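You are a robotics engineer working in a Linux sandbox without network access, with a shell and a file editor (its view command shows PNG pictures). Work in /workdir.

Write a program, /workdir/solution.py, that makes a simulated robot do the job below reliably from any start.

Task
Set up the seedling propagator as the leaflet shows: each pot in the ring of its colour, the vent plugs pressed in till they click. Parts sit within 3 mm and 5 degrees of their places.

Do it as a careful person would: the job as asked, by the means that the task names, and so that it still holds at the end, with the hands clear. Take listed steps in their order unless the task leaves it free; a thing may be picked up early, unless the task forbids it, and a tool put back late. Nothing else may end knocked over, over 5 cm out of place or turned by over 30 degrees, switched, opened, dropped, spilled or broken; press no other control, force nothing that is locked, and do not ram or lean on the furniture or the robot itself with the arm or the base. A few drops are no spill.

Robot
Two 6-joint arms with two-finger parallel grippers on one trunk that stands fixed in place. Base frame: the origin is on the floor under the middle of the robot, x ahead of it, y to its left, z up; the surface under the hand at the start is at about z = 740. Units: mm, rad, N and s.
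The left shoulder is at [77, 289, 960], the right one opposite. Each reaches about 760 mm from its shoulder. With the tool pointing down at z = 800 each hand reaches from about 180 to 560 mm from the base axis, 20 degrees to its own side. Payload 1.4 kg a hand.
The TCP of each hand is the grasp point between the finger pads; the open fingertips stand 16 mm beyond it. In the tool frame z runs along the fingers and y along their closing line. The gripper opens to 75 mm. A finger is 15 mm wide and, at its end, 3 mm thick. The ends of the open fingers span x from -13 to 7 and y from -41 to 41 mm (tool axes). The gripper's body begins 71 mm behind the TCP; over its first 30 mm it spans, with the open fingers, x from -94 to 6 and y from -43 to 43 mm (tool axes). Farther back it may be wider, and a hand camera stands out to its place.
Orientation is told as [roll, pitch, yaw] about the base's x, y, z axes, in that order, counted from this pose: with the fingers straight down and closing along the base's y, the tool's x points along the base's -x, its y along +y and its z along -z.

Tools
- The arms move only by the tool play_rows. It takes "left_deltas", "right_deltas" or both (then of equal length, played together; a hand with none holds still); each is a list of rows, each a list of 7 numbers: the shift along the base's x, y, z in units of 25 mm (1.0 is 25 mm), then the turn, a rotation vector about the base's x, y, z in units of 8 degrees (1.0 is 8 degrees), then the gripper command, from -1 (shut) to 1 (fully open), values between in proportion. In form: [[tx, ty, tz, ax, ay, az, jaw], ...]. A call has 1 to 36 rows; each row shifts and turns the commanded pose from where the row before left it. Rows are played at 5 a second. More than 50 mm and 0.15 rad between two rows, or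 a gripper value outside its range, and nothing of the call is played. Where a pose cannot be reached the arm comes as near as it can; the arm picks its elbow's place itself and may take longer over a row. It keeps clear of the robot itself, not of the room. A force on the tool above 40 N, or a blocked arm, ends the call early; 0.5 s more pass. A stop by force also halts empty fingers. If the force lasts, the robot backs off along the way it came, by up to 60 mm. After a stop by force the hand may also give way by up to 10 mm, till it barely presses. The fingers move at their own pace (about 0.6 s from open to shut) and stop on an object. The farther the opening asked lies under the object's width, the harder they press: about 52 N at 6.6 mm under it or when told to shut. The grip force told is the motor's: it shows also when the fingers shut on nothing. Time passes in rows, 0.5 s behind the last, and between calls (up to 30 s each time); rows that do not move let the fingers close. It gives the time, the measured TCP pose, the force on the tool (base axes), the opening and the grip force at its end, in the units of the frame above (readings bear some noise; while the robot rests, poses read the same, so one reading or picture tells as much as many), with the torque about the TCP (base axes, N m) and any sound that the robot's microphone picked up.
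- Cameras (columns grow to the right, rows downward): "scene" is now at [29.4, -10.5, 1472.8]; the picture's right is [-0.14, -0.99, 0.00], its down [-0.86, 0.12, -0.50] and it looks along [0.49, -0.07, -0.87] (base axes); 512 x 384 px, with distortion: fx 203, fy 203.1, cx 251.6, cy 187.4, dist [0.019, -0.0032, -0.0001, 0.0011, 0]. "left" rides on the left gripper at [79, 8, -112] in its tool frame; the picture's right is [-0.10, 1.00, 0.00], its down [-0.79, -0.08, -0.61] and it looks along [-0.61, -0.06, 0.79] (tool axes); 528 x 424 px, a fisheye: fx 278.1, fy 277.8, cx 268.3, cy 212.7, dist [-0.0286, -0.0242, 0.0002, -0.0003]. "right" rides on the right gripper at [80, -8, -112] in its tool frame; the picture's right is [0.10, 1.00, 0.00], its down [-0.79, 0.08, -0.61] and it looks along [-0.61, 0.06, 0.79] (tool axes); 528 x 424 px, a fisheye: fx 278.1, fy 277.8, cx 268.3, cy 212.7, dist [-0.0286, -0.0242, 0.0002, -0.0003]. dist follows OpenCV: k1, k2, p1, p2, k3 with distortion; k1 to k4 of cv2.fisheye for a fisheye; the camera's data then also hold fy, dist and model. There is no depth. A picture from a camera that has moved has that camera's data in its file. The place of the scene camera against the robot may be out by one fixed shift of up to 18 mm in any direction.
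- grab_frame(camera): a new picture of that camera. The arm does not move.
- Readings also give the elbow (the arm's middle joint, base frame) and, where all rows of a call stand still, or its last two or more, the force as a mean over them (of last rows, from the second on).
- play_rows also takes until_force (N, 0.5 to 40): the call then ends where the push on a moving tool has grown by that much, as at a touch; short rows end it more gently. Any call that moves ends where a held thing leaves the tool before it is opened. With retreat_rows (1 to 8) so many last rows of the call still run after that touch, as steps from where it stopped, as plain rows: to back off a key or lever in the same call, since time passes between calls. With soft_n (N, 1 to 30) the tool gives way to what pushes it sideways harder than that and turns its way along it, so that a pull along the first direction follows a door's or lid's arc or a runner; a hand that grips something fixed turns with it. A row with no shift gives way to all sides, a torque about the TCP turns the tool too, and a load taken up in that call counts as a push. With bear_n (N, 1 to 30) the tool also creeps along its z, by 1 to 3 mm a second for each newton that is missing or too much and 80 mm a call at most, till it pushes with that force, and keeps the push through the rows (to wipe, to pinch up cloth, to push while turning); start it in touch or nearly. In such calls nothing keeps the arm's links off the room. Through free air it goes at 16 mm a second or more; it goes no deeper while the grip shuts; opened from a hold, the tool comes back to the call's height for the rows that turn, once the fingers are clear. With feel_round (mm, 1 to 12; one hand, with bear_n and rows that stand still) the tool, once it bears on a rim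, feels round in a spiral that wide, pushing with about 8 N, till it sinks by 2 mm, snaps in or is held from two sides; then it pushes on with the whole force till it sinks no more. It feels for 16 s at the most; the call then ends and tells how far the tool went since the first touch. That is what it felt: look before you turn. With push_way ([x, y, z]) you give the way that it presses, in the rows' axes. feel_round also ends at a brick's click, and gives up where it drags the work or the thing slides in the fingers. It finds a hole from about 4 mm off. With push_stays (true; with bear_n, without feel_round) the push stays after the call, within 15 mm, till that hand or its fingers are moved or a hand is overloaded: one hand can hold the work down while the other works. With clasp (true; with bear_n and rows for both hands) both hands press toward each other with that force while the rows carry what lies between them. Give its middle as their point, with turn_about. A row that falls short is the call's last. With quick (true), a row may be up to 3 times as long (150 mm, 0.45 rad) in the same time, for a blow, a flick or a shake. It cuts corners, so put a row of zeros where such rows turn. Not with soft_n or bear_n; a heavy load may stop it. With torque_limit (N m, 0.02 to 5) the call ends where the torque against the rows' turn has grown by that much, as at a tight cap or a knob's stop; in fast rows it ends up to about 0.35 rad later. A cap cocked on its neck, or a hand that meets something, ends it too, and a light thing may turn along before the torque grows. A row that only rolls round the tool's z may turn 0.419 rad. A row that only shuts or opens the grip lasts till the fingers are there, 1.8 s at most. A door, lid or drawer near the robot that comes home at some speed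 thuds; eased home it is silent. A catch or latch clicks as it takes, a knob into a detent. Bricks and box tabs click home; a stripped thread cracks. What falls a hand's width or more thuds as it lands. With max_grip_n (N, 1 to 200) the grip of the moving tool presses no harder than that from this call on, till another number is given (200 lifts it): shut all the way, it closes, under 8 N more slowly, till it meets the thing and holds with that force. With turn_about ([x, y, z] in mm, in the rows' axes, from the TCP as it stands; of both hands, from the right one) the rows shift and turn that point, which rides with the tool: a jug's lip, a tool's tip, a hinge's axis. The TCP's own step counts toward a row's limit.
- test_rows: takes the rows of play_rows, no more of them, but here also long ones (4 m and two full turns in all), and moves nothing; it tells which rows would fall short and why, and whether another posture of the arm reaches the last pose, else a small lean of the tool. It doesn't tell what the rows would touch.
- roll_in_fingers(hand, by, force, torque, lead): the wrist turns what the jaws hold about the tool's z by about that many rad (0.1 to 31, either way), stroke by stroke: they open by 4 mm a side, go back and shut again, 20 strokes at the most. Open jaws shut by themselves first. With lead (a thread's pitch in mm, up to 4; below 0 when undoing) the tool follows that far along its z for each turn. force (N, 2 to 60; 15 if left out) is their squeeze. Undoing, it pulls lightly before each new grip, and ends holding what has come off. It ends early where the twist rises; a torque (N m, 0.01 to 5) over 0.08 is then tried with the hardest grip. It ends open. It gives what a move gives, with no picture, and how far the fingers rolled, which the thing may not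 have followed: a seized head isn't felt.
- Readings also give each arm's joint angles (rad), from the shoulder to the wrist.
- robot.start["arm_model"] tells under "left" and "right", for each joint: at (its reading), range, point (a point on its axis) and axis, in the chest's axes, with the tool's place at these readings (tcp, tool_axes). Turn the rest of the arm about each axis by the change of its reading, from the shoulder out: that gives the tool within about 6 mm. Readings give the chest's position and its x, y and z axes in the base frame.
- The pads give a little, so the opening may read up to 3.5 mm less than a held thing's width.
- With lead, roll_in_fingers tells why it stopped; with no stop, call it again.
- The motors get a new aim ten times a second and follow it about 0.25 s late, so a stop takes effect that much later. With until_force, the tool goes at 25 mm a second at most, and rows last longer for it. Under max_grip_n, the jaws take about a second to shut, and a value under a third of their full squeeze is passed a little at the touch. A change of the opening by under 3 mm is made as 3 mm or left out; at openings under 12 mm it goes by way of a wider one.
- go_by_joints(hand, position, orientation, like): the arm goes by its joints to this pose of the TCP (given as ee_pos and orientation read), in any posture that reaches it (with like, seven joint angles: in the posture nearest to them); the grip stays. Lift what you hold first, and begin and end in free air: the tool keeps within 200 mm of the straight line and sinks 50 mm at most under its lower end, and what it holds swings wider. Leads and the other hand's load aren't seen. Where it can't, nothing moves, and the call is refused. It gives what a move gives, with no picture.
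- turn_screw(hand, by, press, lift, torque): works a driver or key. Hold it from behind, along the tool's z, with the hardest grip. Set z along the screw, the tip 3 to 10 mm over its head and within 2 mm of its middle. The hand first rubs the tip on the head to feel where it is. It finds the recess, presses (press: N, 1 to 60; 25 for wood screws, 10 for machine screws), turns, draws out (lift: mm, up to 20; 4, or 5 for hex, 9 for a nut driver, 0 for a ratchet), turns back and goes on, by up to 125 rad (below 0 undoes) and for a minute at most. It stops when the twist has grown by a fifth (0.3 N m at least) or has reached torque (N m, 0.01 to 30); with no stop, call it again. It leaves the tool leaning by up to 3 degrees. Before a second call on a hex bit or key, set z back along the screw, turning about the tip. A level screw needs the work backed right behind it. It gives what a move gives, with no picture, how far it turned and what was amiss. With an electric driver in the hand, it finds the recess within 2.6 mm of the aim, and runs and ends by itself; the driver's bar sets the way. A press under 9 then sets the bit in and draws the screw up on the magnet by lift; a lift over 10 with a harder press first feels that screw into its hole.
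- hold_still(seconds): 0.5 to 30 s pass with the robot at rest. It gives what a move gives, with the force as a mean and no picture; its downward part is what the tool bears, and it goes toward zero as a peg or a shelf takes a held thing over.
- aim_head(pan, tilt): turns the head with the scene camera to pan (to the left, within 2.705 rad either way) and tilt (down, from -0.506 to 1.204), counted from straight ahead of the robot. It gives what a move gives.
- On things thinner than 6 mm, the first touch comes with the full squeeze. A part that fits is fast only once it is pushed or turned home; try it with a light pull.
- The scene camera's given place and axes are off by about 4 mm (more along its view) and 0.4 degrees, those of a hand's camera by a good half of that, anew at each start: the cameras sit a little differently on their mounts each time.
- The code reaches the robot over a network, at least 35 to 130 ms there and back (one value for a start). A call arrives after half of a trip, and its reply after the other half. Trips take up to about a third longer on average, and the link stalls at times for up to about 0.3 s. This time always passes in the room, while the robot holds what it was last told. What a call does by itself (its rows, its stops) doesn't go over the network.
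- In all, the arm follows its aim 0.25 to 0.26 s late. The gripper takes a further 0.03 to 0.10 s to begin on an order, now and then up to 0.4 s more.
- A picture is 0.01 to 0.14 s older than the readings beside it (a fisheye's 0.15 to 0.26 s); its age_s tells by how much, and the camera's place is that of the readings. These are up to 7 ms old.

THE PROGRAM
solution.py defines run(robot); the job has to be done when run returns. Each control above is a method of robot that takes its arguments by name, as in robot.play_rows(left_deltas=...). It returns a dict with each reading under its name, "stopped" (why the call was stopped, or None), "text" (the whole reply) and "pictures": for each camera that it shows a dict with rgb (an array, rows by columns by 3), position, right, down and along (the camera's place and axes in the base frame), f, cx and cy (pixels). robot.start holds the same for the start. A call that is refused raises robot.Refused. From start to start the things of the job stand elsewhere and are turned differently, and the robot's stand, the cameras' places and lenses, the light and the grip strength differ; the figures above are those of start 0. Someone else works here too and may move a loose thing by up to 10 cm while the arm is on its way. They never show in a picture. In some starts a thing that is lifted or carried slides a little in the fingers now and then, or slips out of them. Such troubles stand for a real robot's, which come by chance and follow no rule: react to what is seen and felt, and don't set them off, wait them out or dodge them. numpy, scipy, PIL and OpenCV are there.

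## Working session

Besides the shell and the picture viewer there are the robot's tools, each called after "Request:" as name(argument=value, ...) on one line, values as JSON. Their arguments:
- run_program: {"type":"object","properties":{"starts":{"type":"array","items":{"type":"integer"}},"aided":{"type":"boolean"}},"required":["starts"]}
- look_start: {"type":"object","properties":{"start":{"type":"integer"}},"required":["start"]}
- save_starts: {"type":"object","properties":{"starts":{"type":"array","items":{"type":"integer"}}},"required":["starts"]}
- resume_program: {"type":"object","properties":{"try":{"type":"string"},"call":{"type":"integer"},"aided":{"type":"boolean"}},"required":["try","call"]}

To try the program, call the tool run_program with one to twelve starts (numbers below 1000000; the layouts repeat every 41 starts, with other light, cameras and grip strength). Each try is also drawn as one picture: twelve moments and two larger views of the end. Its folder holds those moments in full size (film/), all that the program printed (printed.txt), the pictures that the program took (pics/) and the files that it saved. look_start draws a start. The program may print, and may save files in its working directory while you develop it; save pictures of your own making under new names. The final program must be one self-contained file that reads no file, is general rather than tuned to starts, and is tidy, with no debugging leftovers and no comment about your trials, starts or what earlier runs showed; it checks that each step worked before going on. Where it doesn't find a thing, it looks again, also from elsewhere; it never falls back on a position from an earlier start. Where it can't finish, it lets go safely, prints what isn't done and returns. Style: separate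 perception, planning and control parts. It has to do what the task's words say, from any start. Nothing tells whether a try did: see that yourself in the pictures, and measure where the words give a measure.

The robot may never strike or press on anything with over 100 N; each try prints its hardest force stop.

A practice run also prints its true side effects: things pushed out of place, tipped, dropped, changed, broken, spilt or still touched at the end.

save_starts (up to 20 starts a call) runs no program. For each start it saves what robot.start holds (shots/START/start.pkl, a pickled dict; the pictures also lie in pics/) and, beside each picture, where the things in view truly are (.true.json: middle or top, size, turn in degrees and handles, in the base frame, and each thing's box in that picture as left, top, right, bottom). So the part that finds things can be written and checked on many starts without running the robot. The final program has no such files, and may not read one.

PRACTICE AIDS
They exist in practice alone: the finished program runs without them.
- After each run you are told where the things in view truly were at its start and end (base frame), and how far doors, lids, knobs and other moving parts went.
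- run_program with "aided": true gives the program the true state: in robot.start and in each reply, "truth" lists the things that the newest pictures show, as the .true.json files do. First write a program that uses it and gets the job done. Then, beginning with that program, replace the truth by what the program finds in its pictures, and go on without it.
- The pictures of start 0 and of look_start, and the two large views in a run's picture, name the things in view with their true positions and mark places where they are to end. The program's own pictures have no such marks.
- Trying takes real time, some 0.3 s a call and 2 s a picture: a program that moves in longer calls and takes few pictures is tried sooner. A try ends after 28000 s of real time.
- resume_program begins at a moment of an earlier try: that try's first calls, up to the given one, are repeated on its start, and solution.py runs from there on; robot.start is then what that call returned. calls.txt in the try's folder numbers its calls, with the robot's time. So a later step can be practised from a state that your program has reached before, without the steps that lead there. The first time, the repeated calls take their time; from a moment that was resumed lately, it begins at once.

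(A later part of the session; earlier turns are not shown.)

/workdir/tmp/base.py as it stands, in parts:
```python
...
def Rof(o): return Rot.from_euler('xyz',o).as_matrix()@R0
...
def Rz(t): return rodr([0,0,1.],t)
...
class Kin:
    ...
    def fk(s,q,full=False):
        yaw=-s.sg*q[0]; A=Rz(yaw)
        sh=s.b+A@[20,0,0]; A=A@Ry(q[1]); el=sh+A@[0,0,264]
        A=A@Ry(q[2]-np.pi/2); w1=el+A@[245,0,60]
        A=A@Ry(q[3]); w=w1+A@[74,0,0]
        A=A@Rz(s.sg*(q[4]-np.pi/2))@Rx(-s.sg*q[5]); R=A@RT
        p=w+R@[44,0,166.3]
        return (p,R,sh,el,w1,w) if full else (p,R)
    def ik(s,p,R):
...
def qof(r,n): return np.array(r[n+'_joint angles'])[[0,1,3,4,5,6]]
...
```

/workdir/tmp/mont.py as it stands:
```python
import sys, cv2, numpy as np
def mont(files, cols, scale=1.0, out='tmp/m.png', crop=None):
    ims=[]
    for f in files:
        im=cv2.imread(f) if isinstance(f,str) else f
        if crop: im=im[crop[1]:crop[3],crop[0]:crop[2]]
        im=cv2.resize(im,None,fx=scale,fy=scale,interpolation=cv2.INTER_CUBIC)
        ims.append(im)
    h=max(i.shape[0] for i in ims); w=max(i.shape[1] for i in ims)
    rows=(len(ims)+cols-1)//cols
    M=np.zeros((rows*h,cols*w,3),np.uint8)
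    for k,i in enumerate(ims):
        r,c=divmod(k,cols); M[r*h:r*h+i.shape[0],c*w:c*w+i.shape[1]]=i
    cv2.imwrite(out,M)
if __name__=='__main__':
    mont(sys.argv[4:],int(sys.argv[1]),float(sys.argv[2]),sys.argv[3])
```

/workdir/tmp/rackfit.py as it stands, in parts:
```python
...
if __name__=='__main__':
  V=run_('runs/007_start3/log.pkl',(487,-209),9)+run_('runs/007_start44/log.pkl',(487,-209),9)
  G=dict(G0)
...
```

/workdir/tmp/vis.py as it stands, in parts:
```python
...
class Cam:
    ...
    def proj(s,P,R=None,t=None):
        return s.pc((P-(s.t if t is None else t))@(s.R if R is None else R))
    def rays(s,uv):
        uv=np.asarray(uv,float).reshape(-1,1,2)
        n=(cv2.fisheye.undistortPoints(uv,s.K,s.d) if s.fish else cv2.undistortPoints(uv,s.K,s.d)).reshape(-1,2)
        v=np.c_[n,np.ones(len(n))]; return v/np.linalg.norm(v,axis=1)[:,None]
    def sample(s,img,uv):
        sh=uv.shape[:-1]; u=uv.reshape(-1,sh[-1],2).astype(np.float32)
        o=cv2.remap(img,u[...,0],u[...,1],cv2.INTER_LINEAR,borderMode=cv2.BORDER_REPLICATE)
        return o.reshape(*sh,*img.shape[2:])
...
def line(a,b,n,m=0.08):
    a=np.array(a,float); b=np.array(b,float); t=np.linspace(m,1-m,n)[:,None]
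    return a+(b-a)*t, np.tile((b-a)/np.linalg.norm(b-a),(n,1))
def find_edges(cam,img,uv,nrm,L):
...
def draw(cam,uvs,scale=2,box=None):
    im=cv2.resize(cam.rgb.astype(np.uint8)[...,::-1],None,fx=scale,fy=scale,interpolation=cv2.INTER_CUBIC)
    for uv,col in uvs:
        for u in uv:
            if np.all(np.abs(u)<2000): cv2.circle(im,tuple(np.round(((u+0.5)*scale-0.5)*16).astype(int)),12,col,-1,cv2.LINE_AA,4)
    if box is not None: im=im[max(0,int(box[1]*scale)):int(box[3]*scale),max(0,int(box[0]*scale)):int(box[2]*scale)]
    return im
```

View /workdir/tmp/m.png

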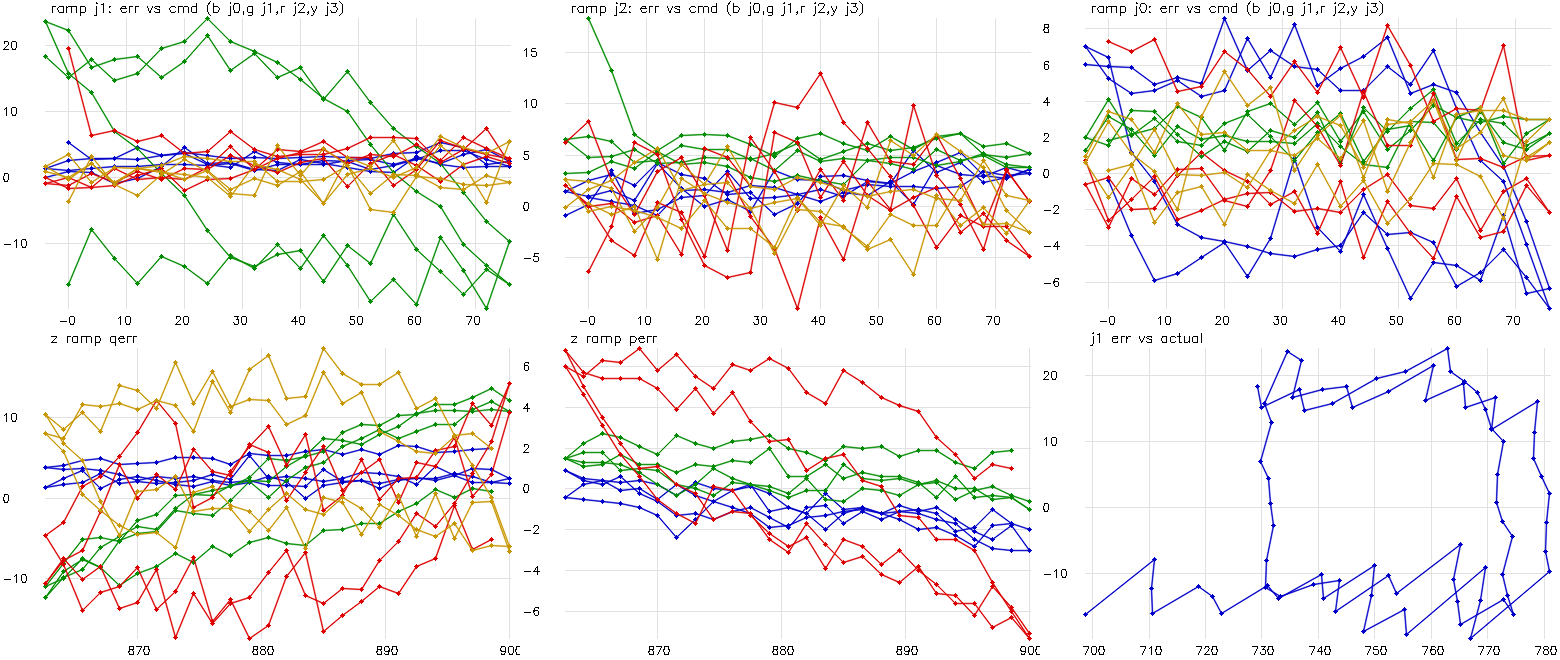

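```bash
cd /workdir; cat > tmp/t.py <<'E'
exec(open('tmp/vis.py').read()); from plot import plot
LOG=pickle.load(open('runs/008_start3/log.pkl','rb')); k=Kin('right'); ims=[]
E=[e for e in LOG if e['tag']=='j0'][20:44]
np.set_printoptions(precision=1)
for e in E:
    r=e['r']; qj=qof(r,'right'); qp=k.ik(np.array(r['right_ee_pos']),Rof(r['right_orientation']))
    print(1000*qj,1000*(qp-qj),k.fk(qj)[0]-r['right_ee_pos'],r['right_elbow'],r['left_ee_pos'],r['left_joint angles'][3],r['chest position'])
E=[e for e in LOG if e['tag']=='j2'][20:44]
for e in E:
    r=e['r']; qj=qof(r,'right'); print(1000*e['qs'][-1][2],1000*qj)
E
python3 tmp/t.py
```

```text
[ 705.  714. 1180. 1255. 1569.  110.] [-0.  -0.1 -0.5  0.2  1.   2. ] [-0.1  0.  -0.2] [206.9, -175.1, 1159.9] [249.2, 400.9, 999.3] 1.81 [0.1, -0.1, 959.9]
[ 703.  714. 1180. 1255. 1569.  110.] [ 1.  -0.  -1.1  0.7  1.   1. ] [ 0.1 -0.3 -0.3] [206.9, -175.1, 1159.9] [249.2, 400.9, 999.3] 1.81 [0.1, -0.1, 959.9]
[ 702.  714. 1180. 1255. 1571.  110.] [-0.1 -0.3 -0.6  0.7  1.  -0.1] [-0.1  0.1 -0.3] [207.0, -176.1, 1160.0] [249.2, 400.9, 999.3] 1.81 [0.1, -0.1, 959.9]
[ 700.  714. 1180. 1255. 1571.  110.] [ 0.1 -0.1 -0.7  0.5  1.   0.1] [-0.1  0.  -0.2] [207.0, -176.1, 1160.0] [249.3, 400.9, 999.3] 1.81 [0.1, -0.1, 959.9]
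[ 696.  712. 1180. 1253. 1571.  110.] [ 0.6 -0.4  3.  -1.  -0.7 -1.4] [0.6 0.1 0.5] [208.0, -176.1, 1160.0] [249.3, 400.9, 999.3] 1.81 [0.1, -0.1, 959.9]
[ 693.  714. 1180. 1255. 1571.  108.] [-0.9 -0.5  0.1 -0.  -1.   0.1] [-0.2  0.2 -0.2] [208.1, -177.0, 1159.9] [249.3, 400.9, 999.3] 1.81 [0.1, -0.1, 959.9]
[ 691.  714. 1180. 1255. 1571.  110.] [ 0.2 -0.7  0.1  0.2 -1.  -1.9] [ 0.1 -0.1 -0.3] [208.1, -177.0, 1159.9] [249.3, 400.9, 999.3] 1.81 [0.1, -0.1, 959.9]
[ 686.  712. 1180. 1253. 1571.  108.] [ 0.1 -0.5  3.1 -1.  -0.7  0.1] [0.5 0.2 0.5] [209.0, -178.2, 1160.2] [249.3, 400.9, 999.3] 1.81 [0.1, -0.1, 959.9]
[ 681.  714. 1180. 1255. 1571.  108.] [ 0.4  0.1 -1.   0.4 -1.   1.4] [ 0.1 -0.4 -0.2] [210.1, -179.1, 1159.8] [249.3, 400.9, 999.3] 1.81 [0.1, -0.1, 959.9]
[ 677.  714. 1180. 1255. 1571.  108.] [-0.5 -0.9  1.2 -0.7 -1.   0.5] [ 0.   0.1 -0.1] [210.1, -179.1, 1159.8] [249.3, 400.9, 999.3] 1.81 [0.1, -0.1, 959.9]
[ 675.  712. 1180. 1253. 1571.  108.] [ 0.9 -0.5  2.6 -0.6 -0.7  0.9] [ 0.7 -0.1  0.4] [210.1, -179.1, 1159.8] [249.3, 400.9, 999.3] 1.81 [0.1, -0.1, 959.9]
[ 670.  714. 1178. 1257. 1571.  108.] [-1.  -1.1  0.7 -0.1 -1.   1. ] [-0.1  0.2 -0.3] [211.2, -180.0, 1159.9] [249.3, 400.9, 999.3] 1.81 [0.1, -0.1, 959.9]
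[ 667.  714. 1176. 1257. 1571.  108.] [ 0.1  0.1  0.7 -1.   1.2  2.1] [-0.1  0.   0.2] [212.2, -180.9, 1160.1] [249.3, 400.9, 999.3] 1.81 [0.1, -0.1, 959.9]
[ 660.  714. 1176. 1258. 1569.  108.] [ 0.2 -0.4  1.1 -0.2  1.   1.2] [0.2 0.1 0.1] [211.9, -181.9, 1159.9] [249.3, 400.9, 999.3] 1.81 [0.1, -0.1, 959.9]
[ 656.  714. 1178. 1257. 1571.  108.] [-0.1 -1.6  0.8 -1.7 -0.7 -0.1] [-0.2 -0.2 -0.4] [213.0, -181.9, 1160.0] [249.3, 400.9, 999.3] 1.81 [0.1, -0.1, 959.9]
[ 653.  714. 1178. 1251. 1571.  108.] [-0.2 -1.4  0.8 -0.8 -0.2 -0.2] [-0.1 -0.  -0.3] [213.0, -182.9, 1159.9] [249.3, 400.9, 999.3] 1.81 [0.1, -0.1, 959.9]
[ 649.  714. 1178. 1253. 1571.  108.] [-0.8 -0.1 -0.6 -0.7 -0.4  1.2] [-0.4 -0.1 -0.2] [214.0, -184.0, 1159.9] [249.3, 400.9, 999.3] 1.81 [0.1, -0.1, 959.9]
[ 644.  714. 1178. 1253. 1571.  108.] [ 0.1 -1.   0.3  0.3 -0.5  0.1] [ 0.1 -0.  -0.4] [214.0, -184.0, 1159.9] [249.3, 400.9, 999.3] 1.81 [0.1, -0.1, 959.9]
[ 641.  714. 1178. 1253. 1571.  108.] [-0.1  0.9 -2.4  2.1 -0.6 -0.1] [-0.  -0.1 -0.3] [214.9, -185.0, 1160.2] [249.3, 400.9, 999.3] 1.81 [0.1, -0.1, 959.9]
[ 639.  712. 1178. 1251. 1571.  108.] [-0.3  0.8 -0.   1.8 -0.4 -0.3] [0.3 0.3 0.2] [214.9, -185.0, 1160.2] [249.3, 400.9, 999.3] 1.81 [0.1, -0.1, 959.9]
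[ 642.  712. 1178. 1251. 1571.  108.] [ 0.1  0.4  0.4 -0.1 -0.2  0.1] [ 0.1 -0.   0.2] [214.0, -185.0, 1160.0] [249.3, 400.9, 999.3] 1.81 [0.1, -0.1, 959.9]
[ 641.  714. 1178. 1251. 1571.  108.] [-0.2  0.3 -1.4  1.7 -0.4  0.8] [ 0.1  0.  -0.2] [215.0, -185.1, 1160.1] [249.3, 400.9, 999.3] 1.81 [0.1, -0.1, 959.9]
[ 642.  714. 1178. 1253. 1571.  108.] [ 1.2  0.3 -1.3  1.6 -0.6  1.2] [ 0.4 -0.5 -0.3] [214.1, -184.0, 1160.0] [249.3, 400.9, 999.3] 1.81 [0.1, -0.1, 959.9]
[ 644.  714. 1178. 1253. 1571.  110.] [ 0.8 -1.   0.5 -0.9 -0.4 -1.2] [ 0.1 -0.4 -0.3] [214.1, -184.0, 1160.0] [249.3, 400.9, 999.3] 1.81 [0.1, -0.1, 959.9]
1254.569084072096 [ 635.  717. 1253. 1251. 1573.  112.]
1250.5690840720952 [ 635.  717. 1250. 1257. 1573.  112.]
1246.5690840720952 [ 634.  716. 1250. 1255. 1573.  112.]
1242.5690840720947 [ 634.  717. 1239. 1258. 1573.  112.]
1238.5690840720943 [ 634.  717. 1237. 1258. 1573.  112.]
1234.5690840720947 [ 634.  716. 1237. 1258. 1573.  112.]
1230.5690840720952 [ 634.  716. 1237. 1251. 1574.  112.]
1226.5690840720952 [ 634.  716. 1234. 1253. 1573.  112.]
1222.5690840720958 [ 634.  716. 1236. 1251. 1574.  112.]
1218.5690840720956 [ 635.  716. 1229. 1253. 1574.  112.]
1214.5690840720958 [ 635.  716. 1223. 1251. 1574.  112.]
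1210.5690840720958 [ 632.  716. 1213. 1251. 1573.  112.]
1206.5690840720963 [ 632.  716. 1211. 1253. 1573.  112.]
1202.5690840720968 [ 632.  716. 1210. 1253. 1573.  112.]
1198.5690840720963 [ 634.  716. 1196. 1255. 1573.  112.]
1194.569084072097 [ 635.  716. 1192. 1253. 1574.  112.]
1190.5690840720972 [ 632.  716. 1189. 1250. 1573.  112.]
1186.5690840720977 [ 634.  716. 1189. 1251. 1573.  112.]
1182.5690840720977 [ 634.  716. 1187. 1251. 1573.  112.]
1178.5690840720977 [ 634.  716. 1183. 1253. 1573.  112.]
1182.5690840720986 [ 634.  716. 1183. 1251. 1573.  112.]
1186.5690840720983 [ 635.  716. 1183. 1253. 1573.  112.]
1190.5690840720977 [ 634.  716. 1189. 1250. 1573.  112.]
1194.5690840720977 [ 635.  716. 1194. 1251. 1573.  112.]
```

```bash
cd /workdir; python3 - <<'E'
import sys,glob,cv2; sys.path.insert(0,'tmp')
from mont import mont
mont([f'shots/{s}/pics/000_{"left" if s%2 else "right"}.png' for s in range(30)],6,0.62,'tmp/m.png',crop=(0,0,528,330))
E
```

```text
(no output)
```

View /workdir/tmp/m.png

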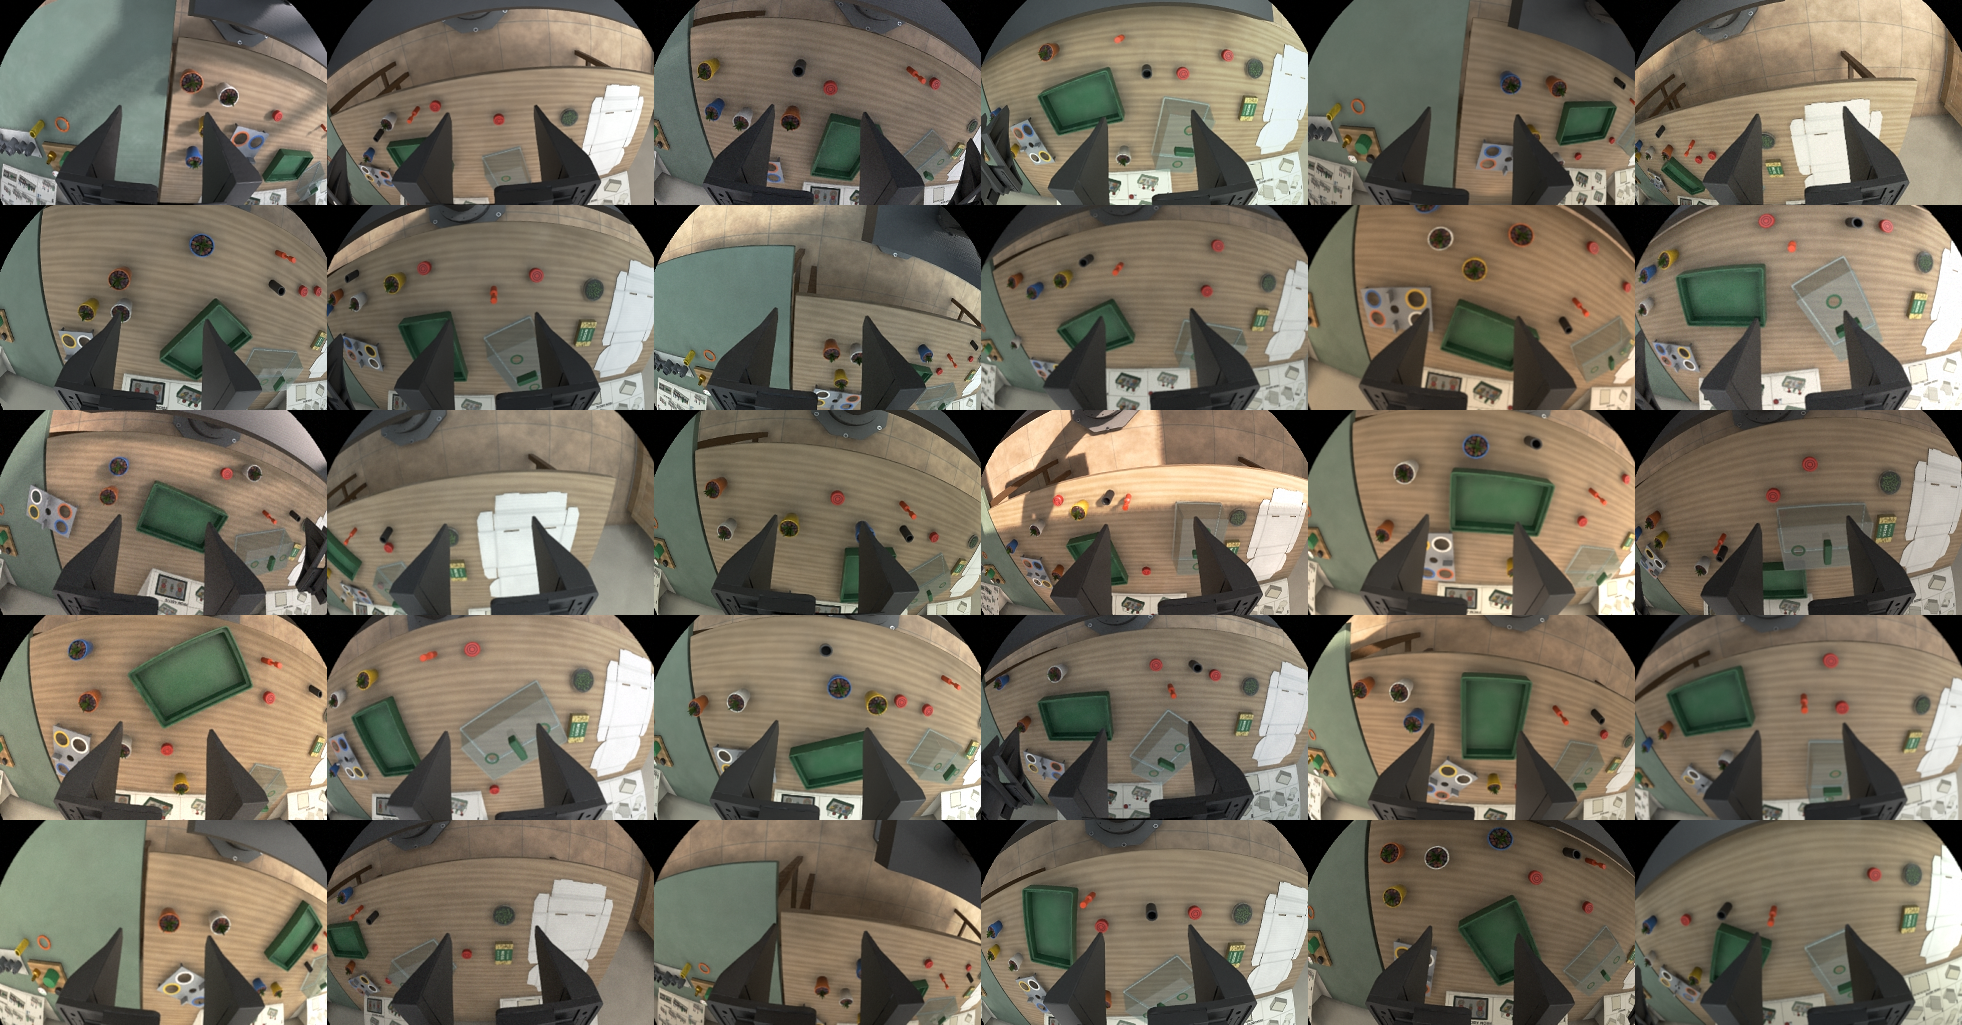

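```bash
cd /workdir; cat > tmp/armerr2.py <<'E'
exec(open('/workdir/tmp/vis.py').read())
np.set_printoptions(precision=2)
V=pickle.load(open('tmp/rackviews.pkl','rb'))
k=Kin('right')
def grav(q):
    p,R,sh,el,w1,w=k.fk(q,True); yaw=q[0]; ax=Rz(yaw)@[0,1,0]
    g=np.array([0,0,-9.81e-3]); hand=(w+R@[10,0,70],0.9); b=[((sh+el)/2,1.4),((el+w1)/2,1.0),((w1+w)/2,0.5),hand]
    tau=lambda o,a,bs: sum(np.cross(c-o,m*g)@a for c,m in bs)
    a5=np.cross(R[:,2],ax); a5/=np.linalg.norm(a5)
    return np.array([0,tau(sh,ax,b),tau(el,ax,b[1:]),tau(w1,ax,b[2:]),tau(w,a5,b[3:]),tau(w,R[:,2],b[3:])])
for W in (V[:49],V[53:102]):
    D=[]
    for v in W:
        e=v['e']; cam=Cam(e['pics']['right']); r=e['r']
        if np.median(abs(v['res']))>0.25: continue
        p=np.array(r['right_ee_pos']); R=Rof(r['right_orientation']); q=k.ik(p,R)
        D.append((q,R.T@cam.R,R.T@(cam.t-p),v['R'],v['t'],grav(q),np.sign(e['qs'][-1][0]-q[0])))
    def res(x,use):
        o=[]; x=x*use
        for q,Rm,tm,Rr,tr,g,sg in D:
            dq=x[:6]/1000+x[16:22]*g/1000; dq[0]+=x[22]*sg/1000
            p,R=k.fk(q+dq); Rc=R@Rot.from_rotvec(x[9:12]/1000).as_matrix()@Rm; tc=p+R@(tm+x[6:9])
            Ro=Rz(np.radians(9)+x[15]/1000); to=np.array([487,-209,740])+x[12:15]
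            Rt=Ro@Rr; tt=Ro@tr+to
            o.append(np.r_[(tt-Rt@Rm.T@tm)-(tc-Rc@Rm.T@tm),Rot.from_matrix(Rt@Rc.T).as_rotvec()*300])
        return np.array(o)
    sig=np.r_[[20]*6,[2]*3,[4]*3,.4,.4,3,5,[10]*6,5]
    for name,idx in [('none',range(12,16)),('dq',[*range(6),*range(12,16)]),('dq+mount',range(16)),('+grav',range(22)),('+backlash',range(23))]:
        use=np.zeros(23); use[list(idx)]=1
        s=optimize.least_squares(lambda x:np.r_[res(x,use).ravel()/0.7,x/sig],np.zeros(23))
        r=res(s.x,use); print(name,'rms',np.sqrt((r**2).mean(0))*[1,1,1,.19,.19,.19],'\n    dq',s.x[:6],'mount',s.x[6:12],'rack',s.x[12:16],'g',s.x[16:])
    print(np.array([d[5] for d in D]).mean(0))
E
python3 tmp/armerr2.py
```

```text
none rms [1.8  3.3  1.38 0.57 1.19 0.14] 
    dq [0. 0. 0. 0. 0. 0.] mount [0. 0. 0. 0. 0. 0.] rack [ 1.14  0.76 -2.81  2.86] g [0. 0. 0. 0. 0. 0. 0.]
dq rms [1.88 2.93 0.86 0.21 0.19 0.15] 
    dq [-0.29  0.59 -0.11 21.88  2.36 -0.21] mount [-0. -0.  0.  0. -0.  0.] rack [-3.52 -0.79 -3.02  2.55] g [0. 0. 0. 0. 0. 0. 0.]
dq+mount rms [0.77 1.2  0.56 0.2  0.16 0.15] 
    dq [-2.31 10.65 -4.11 14.65  2.62 -5.  ] mount [ 2.9   0.95 -4.1  -0.79  1.81 -0.75] rack [-3.3  -0.79 -2.79  5.99] g [0. 0. 0. 0. 0. 0. 0.]
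+grav rms [0.65 1.07 0.6  0.18 0.13 0.15] 
    dq [ -2.15  17.58 -18.    12.43   2.83  -3.61] mount [ 3.09  0.89 -3.32 -0.56  2.17 -0.62] rack [-2.52 -0.6  -4.54  4.65] g [ 0.   -0.3   2.29  7.76 16.8   0.45  0.  ]
+backlash rms [0.56 0.77 0.58 0.18 0.13 0.11] 
    dq [ -2.14  21.13 -20.86  12.26   2.79  -3.57] mount [ 2.92  0.88 -4.64 -0.5   2.05 -0.64] rack [-2.15 -0.53 -3.67  4.66] g [-0.   -0.45  2.53  6.07 13.37 -1.52 -2.14]
[ 0.    9.24  4.74  0.12 -0.01  0.  ]
none rms [1.62 2.38 0.8  0.68 1.4  0.15] 
    dq [0. 0. 0. 0. 0. 0.] mount [0. 0. 0. 0. 0. 0.] rack [-1.52  2.45  4.21  7.02] g [0. 0. 0. 0. 0. 0. 0.]
dq rms [1.05 2.06 0.65 0.22 0.24 0.17] 
    dq [ -5.68  20.7   -5.93  11.38   3.1  -12.34] mount [ 0. -0.  0.  0.  0. -0.] rack [-3.12 -0.84 -2.55 12.31] g [0. 0. 0. 0. 0. 0. 0.]
dq+mount rms [0.77 1.21 0.66 0.22 0.2  0.16] 
    dq [-2.89 15.42 -5.43 14.82  4.03 -5.01] mount [-1.08 -1.77  3.02 -0.28  2.21  0.72] rack [-3.1  -0.77 -3.47  7.21] g [0. 0. 0. 0. 0. 0. 0.]
+grav rms [0.69 1.1  0.68 0.21 0.16 0.16] 
    dq [ -2.75  23.49 -24.    11.94   4.31  -3.63] mount [-0.85 -1.82  4.1  -0.12  2.4   0.85] rack [-2.25 -0.57 -5.81  5.88] g [-0.   -0.36  3.32  7.44 14.9   0.71  0.  ]
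+backlash rms [0.57 0.51 0.66 0.21 0.16 0.09] 
    dq [ -2.37  28.79 -27.6   11.47   4.21  -3.8 ] mount [-1.03 -1.7   2.17  0.    2.19  0.64] rack [-1.73 -0.46 -4.62  6.15] g [-0.   -0.57  3.57  4.96  9.19 -2.85 -2.82]
[ 0.    9.28  4.74  0.12 -0.01  0.  ]
```

```bash
cd /workdir; cat > tmp/t.py <<'E'
exec(open('tmp/vis.py').read())
LOG=[e for e in pickle.load(open('runs/007_start3/log.pkl','rb')) if 'pics' in e]
ims=[]
for e in [LOG[-5],LOG[-3],LOG[-1]]:
    print(e['r']['right_opening'])
for e in [LOG[-5],LOG[-1]]:
    x=e['pics']['right']['rgb'][...,::-1]; x=(255*(x/255.)**0.6).astype(np.uint8)
    im=cv2.resize(x[150:424,70:470],None,fx=2.45,fy=2.45,interpolation=cv2.INTER_CUBIC)
    for u in range(80,470,20): cv2.putText(im,str(u),(int((u-70+.5)*2.45)-10,10),0,0.33,(0,0,255)); cv2.line(im,(int((u-70+.5)*2.45),12),(int((u-70+.5)*2.45),20),(0,0,255))
    for v in range(160,424,20): cv2.putText(im,str(v),(0,int((v-150+.5)*2.45)+3),0,0.33,(0,0,255)); cv2.line(im,(22,int((v-150+.5)*2.45)),(30,int((v-150+.5)*2.45)),(0,0,255))
    ims.append(im)
mont(ims,2,1,'tmp/m.png')
E
python3 tmp/t.py
```

```text
75.0
38.1
0.0
```

View /workdir/tmp/m.png

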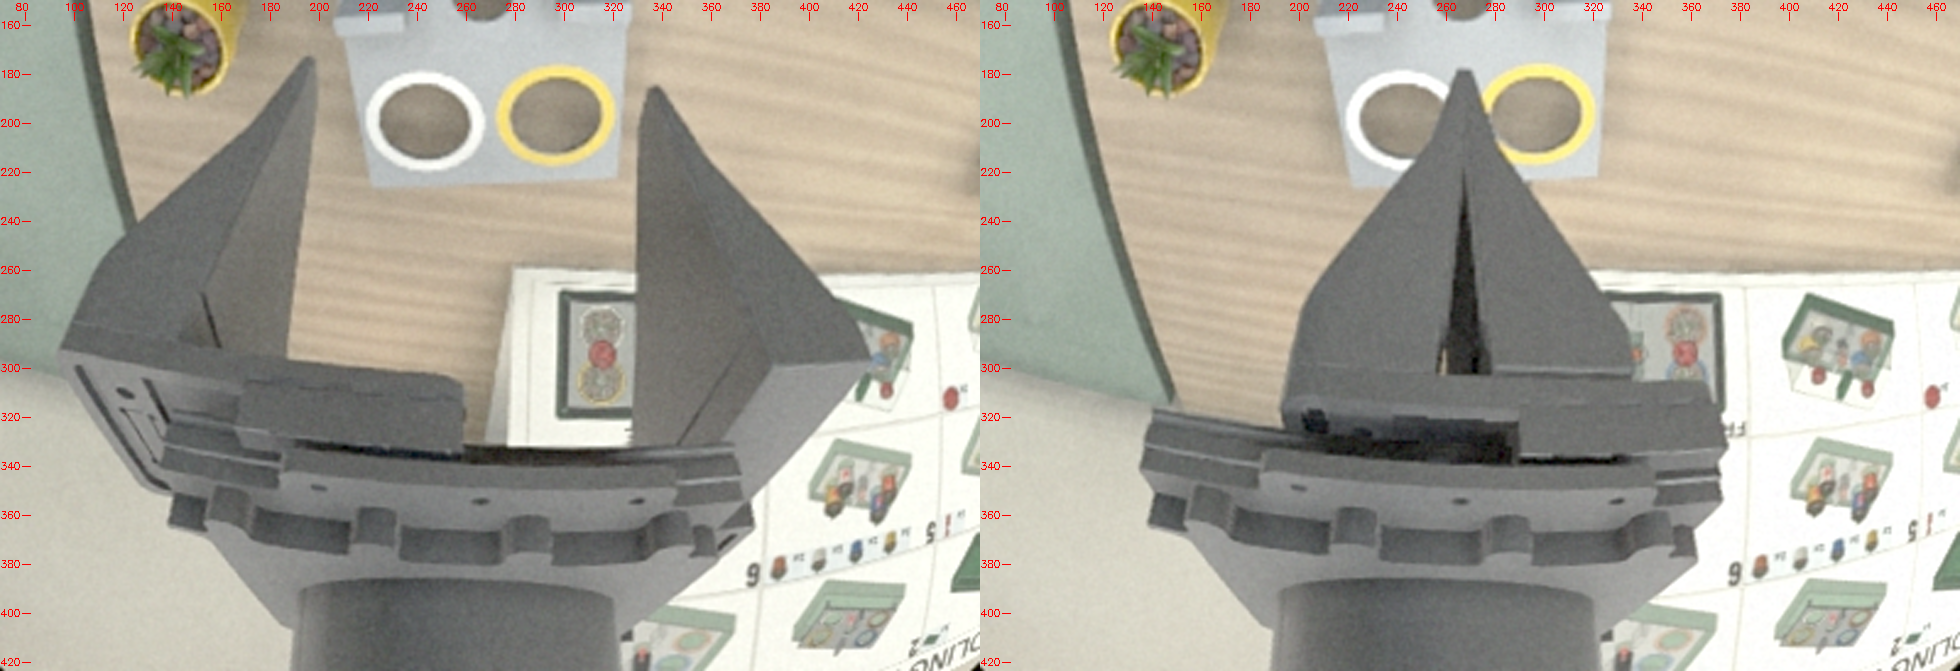

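```bash
cd /workdir; cat > tmp/fingerfit.py <<'E'
exec(open('/workdir/tmp/vis.py').read())
from scipy.sparse import lil_matrix
views=[]; groups=[]
def add(r,side,pic,g):
    cam=Cam(pic); p=np.array(r[side+'_ee_pos']); R=Rof(r[side+'_orientation'])
    views.append(dict(cam=cam,R=R.T@cam.R,t=R.T@(cam.t-p),op=r[side+'_opening'],g=g,side=side))
for s in range(30):
    S=pickle.load(open(f'shots/{s}/start.pkl','rb'))
    for side in('left','right'):
        groups.append((s,side)); add(S,side,S['pictures'][side],len(groups)-1)
for s in (3,44):
    LOG=[e for e in pickle.load(open(f'runs/007_start{s}/log.pkl','rb')) if 'pics' in e]
    if (s,'right') not in groups: groups.append((s,'right'))
    for e in LOG[-5:]+LOG[5:30:6]: add(e['r'],'right',e['pics']['right'],groups.index((s,'right')))
NOM={}
for side in('left','right'):
    W=[v for v in views if v['side']==side]; NOM[side]=(Rot.from_matrix([v['R'] for v in W]).mean().as_matrix(),np.mean([v['t'] for v in W],0)); print(side,NOM[side],np.std([v['t'] for v in W],0))
for v in views: v['R'],v['t']=NOM[v['side']]
v=views[60]; M=np.zeros((len(groups),6))
def bp(uv,ax,val):
    d=v['R']@v['cam'].rays([uv])[0]; t=v['t']+[2.9,.9,-4]; p=t+d*(val-t[ax])/d[ax]; p[1]=abs(p[1])-37.5; return p
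X=np.array([bp((187,290),1,-37.5),bp((198.5,180),1,-37.5),bp((197,173.5),1,-37.5),bp((193.5,173.5),0,6),bp((172,199),0,6),bp((113,250),0,6),bp((95,290),0,6)])
print(X)
N=[14,2,1,8,12,6]
def pts(X,op):
    P=[];T=[]
    for s in(1,-1):
        Y=X.copy(); Y[:,1]=s*(Y[:,1]+op/2)
        for i,n in enumerate(N):
            t=(np.arange(n)+.5)[:,None]/n; P.append(Y[i]+(Y[i+1]-Y[i])*t); T.append(np.tile(s*(Y[i+1]-Y[i]),(n,1)))
    return np.vstack(P),np.vstack(T)
seg=np.tile(np.repeat(np.arange(6),N),2)
def pose(v,m): return Rot.from_rotvec(m[3:]/300).as_matrix()@v['R'],v['t']+m[:3]
def meas(v,L):
    P,T=pts(X,v['op']); cam=v['cam']; R,t=pose(v,M[v['g']]); uv=cam.proj(P,R,t); d=cam.proj(P+1e-3*T,R,t)-uv; d/=np.linalg.norm(d,axis=1)[:,None]; n=np.c_[d[:,1],-d[:,0]]
    off,g=find_edges(cam,cam.rgb,uv,n,L); m=uv+off[:,None]*n
    a=cam.sample(cam.rgb,(m+3*n)[None])[0].max(1); b=cam.sample(cam.rgb,(m-3*n)[None])[0].max(1)
    ok=(g>12)&(np.maximum(a,b)>1.4*np.minimum(a,b))&((v['op']>30)|(seg>1))
    v['m']=(ok,m,n)
def res(v,X,m):
    ok,u,n=v['m']; R,t=pose(v,m); return ((v['cam'].proj(pts(X,v['op'])[0][ok],R,t)-u[ok])*n[ok]).sum(1)
SIG=np.array([2.5,2.5,2.5,1.,1.,1.]); X0=X.copy()
for it,L in enumerate([9,9,6,4,3,2,2,1.5,1.5]):
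    for v in views: meas(v,L)
    for inner in range(3):
        n=21+M.size; H=np.zeros((n,n)); b=np.zeros(n); allr=[]
        for v in views:
            m=M[v['g']]; r=res(v,X,m); allr.append(r); w=1/(1+(r/(L/4))**2)/0.4**2
            J=np.array([res(v,X+1e-3*np.eye(21)[i].reshape(7,3),m)-r for i in range(21)]+[res(v,X,m+1e-3*np.eye(6)[i])-r for i in range(6)]).T/1e-3
            idx=np.r_[:21,21+6*v['g']:27+6*v['g']]; H[np.ix_(idx,idx)]+=J.T@(w[:,None]*J); b[idx]+=J.T@(w*r)
        sx=np.full((7,3),6. if it>1 else 0.01); sx[:3,1]=0.01
        pr=1/np.r_[sx.ravel(),np.tile(SIG,len(M))]**2
        d=-np.linalg.solve(H+np.diag(pr),b+pr*np.r_[(X-X0).ravel(),M.ravel()]); X=X+d[:21].reshape(7,3); M+=d[21:].reshape(-1,6)
    print(L,np.median(abs(np.concatenate(allr))))
print(X); print('mean',M[0:60:2].mean(0),M[1:60:2].mean(0),'std',M.std(0)); print(M[groups.index((3,'right'))],M[groups.index((44,'right'))],M[groups.index((3,'left'))])
pickle.dump((X,M,groups,NOM),open('tmp/finger.pkl','wb'))
mont([draw(v['cam'],[(v['cam'].proj(pts(X,v['op'])[0],*pose(v,M[v['g']])),(255,0,255))],2.4,(70,150,470,330)) for v in [views[i] for i in(0,13,60,62)]],2,1,'tmp/m.png')
E
time python3 tmp/fingerfit.py
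```

```text
left (array([[-0.1 , -0.79, -0.61],
       [ 1.  , -0.08, -0.06],
       [ 0.  , -0.61,  0.79]]), array([  79.51,    7.76, -112.52])) [0.3  0.27 0.19]
right (array([[ 0.1 , -0.79, -0.61],
       [ 1.  ,  0.08,  0.06],
       [-0.  , -0.61,  0.79]]), array([  79.53,   -7.72, -112.82])) [0.23 0.26 0.17]
[[-35.5    0.   -34.46]
 [  2.3    0.    11.72]
 [  8.07   0.     8.91]
 [  6.     2.79  12.19]
 [  6.     7.91 -12.75]
 [  6.    23.75 -49.62]
 [  6.    23.38 -70.06]]
9 0.6847670138971568
9 0.6420865173782795
6 0.21889099258694722
4 0.1253664220120096
3 0.1277841229144538
2 0.11635533414376908
2 0.09221154004633617
1.5 0.10482654921607504
1.5 0.11481131616601822
[[-48.92  -0.   -35.43]
 [ -4.36   0.    14.23]
 [  7.69   0.    13.86]
 [  6.68   2.82  13.1 ]
 [  6.5    7.52 -12.58]
 [  6.54  22.88 -49.55]
 [ 26.25  10.83 -82.82]]
mean [-0.2   0.3   0.03 -0.13  0.08 -0.05] [ 0.24 -0.01 -0.18 -0.58 -0.12 -0.02] std [2.   1.31 2.32 0.61 0.57 0.52]
[ 2.51  0.42 -2.56 -0.53  1.18 -0.55] [-1.46 -2.22  5.57 -0.45  1.43  0.18] [ 2.64 -0.05  1.28  0.94  0.53 -0.53]
real	0m14.569s
user	0m14.251s
sys	0m0.429s
```

View /workdir/tmp/m.png

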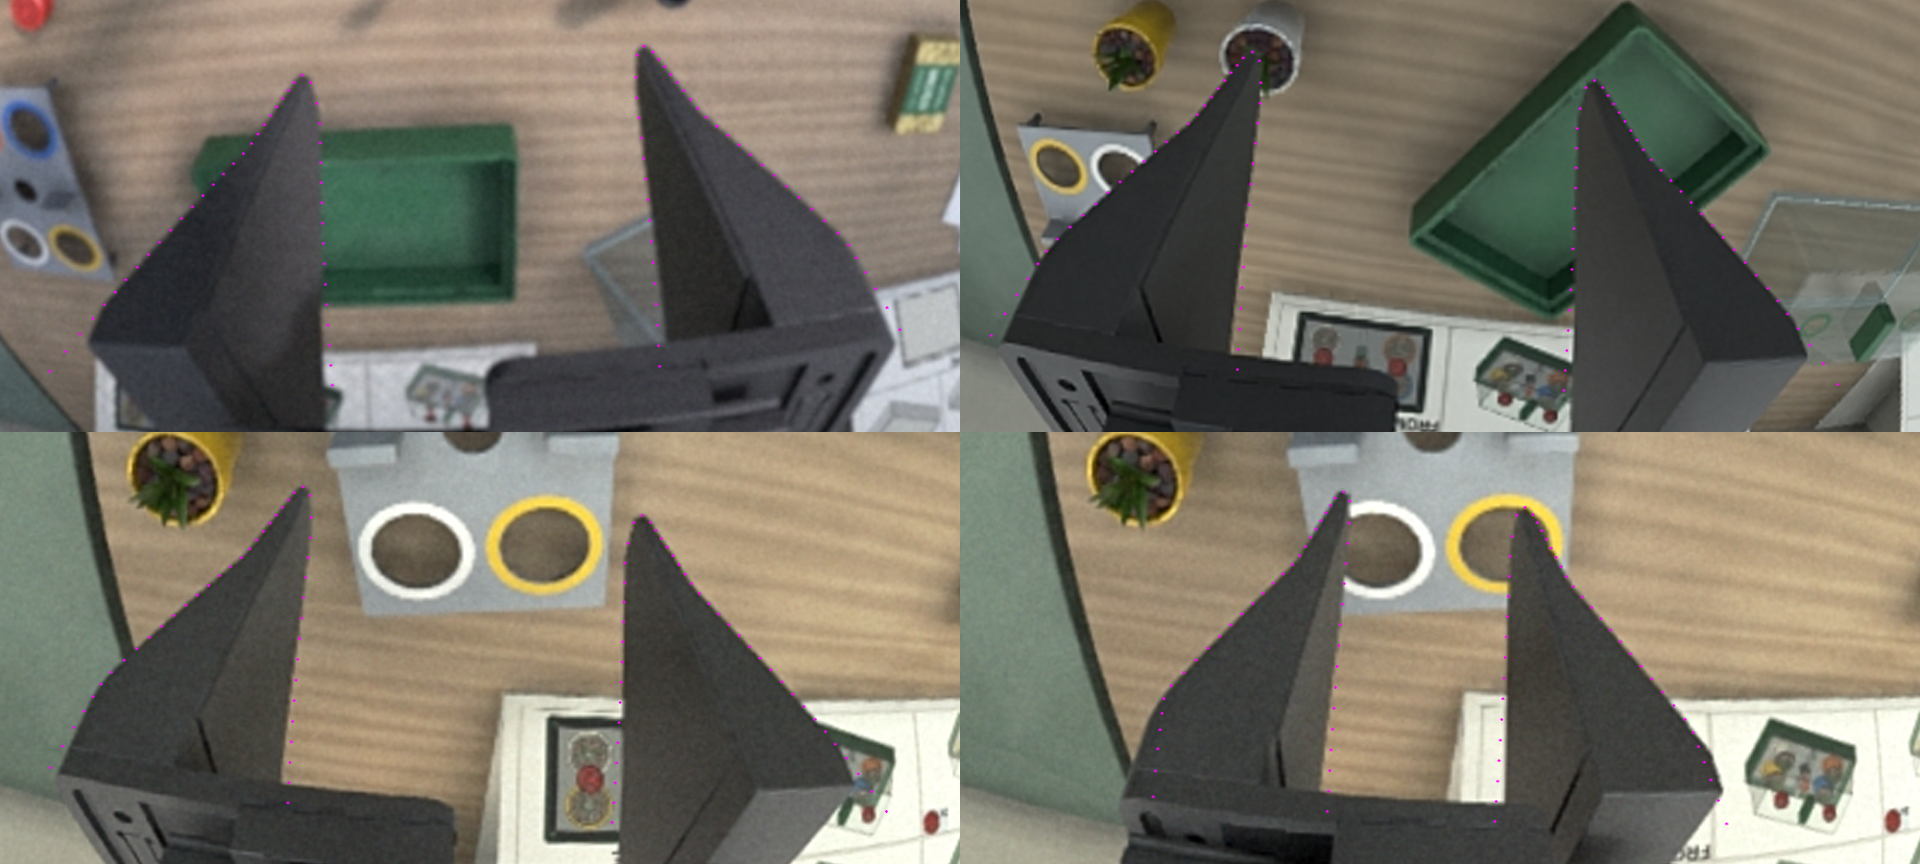

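```bash
cd /workdir; sed -i 's/sx\[:3,1\]=0.01/sx[1:3,1]=0.01; sx[5:,0]=0.3; sx[6,2]=0.01; sx[0,2]=0.01/; s/^print(X)$/X[0]=[-46,2,-35]; X[1]=[-4.4,0,14.2]; X[2]=[7.7,0,13.9]; X[6]=[6,24,-68]/; s/enumerate(\[9,9,6,4,3,2,2,1.5,1.5\])/enumerate([9,9,6,4,4,3,3,2,2,1.5,1.5])/' tmp/fingerfit.py; python3 tmp/fingerfit.py | tail -14
```

```text
3 0.13434013384684168
2 0.12592418395826988
2 0.12544828812786535
1.5 0.1188566389793275
1.5 0.11602599092688018
[[-49.88   1.95 -35.  ]
 [-10.05  -0.    11.72]
 [  4.88   0.    11.9 ]
 [  3.57   3.04   9.78]
 [  3.1    7.72 -14.32]
 [  4.33  22.65 -53.49]
 [ 10.38  18.65 -68.  ]]
mean [-3.24  0.42 -2.13 -0.08 -0.04  0.16] [-2.78 -0.19 -2.29 -0.68 -0.28 -0.38] std [2.02 1.33 2.36 0.67 0.58 0.57]
[-0.56  0.12 -4.71 -0.77  1.14 -1.13] [-4.48 -2.15  3.27 -0.21  1.44  0.27] [-0.34  0.15 -0.89  1.09  0.28 -0.09]
```

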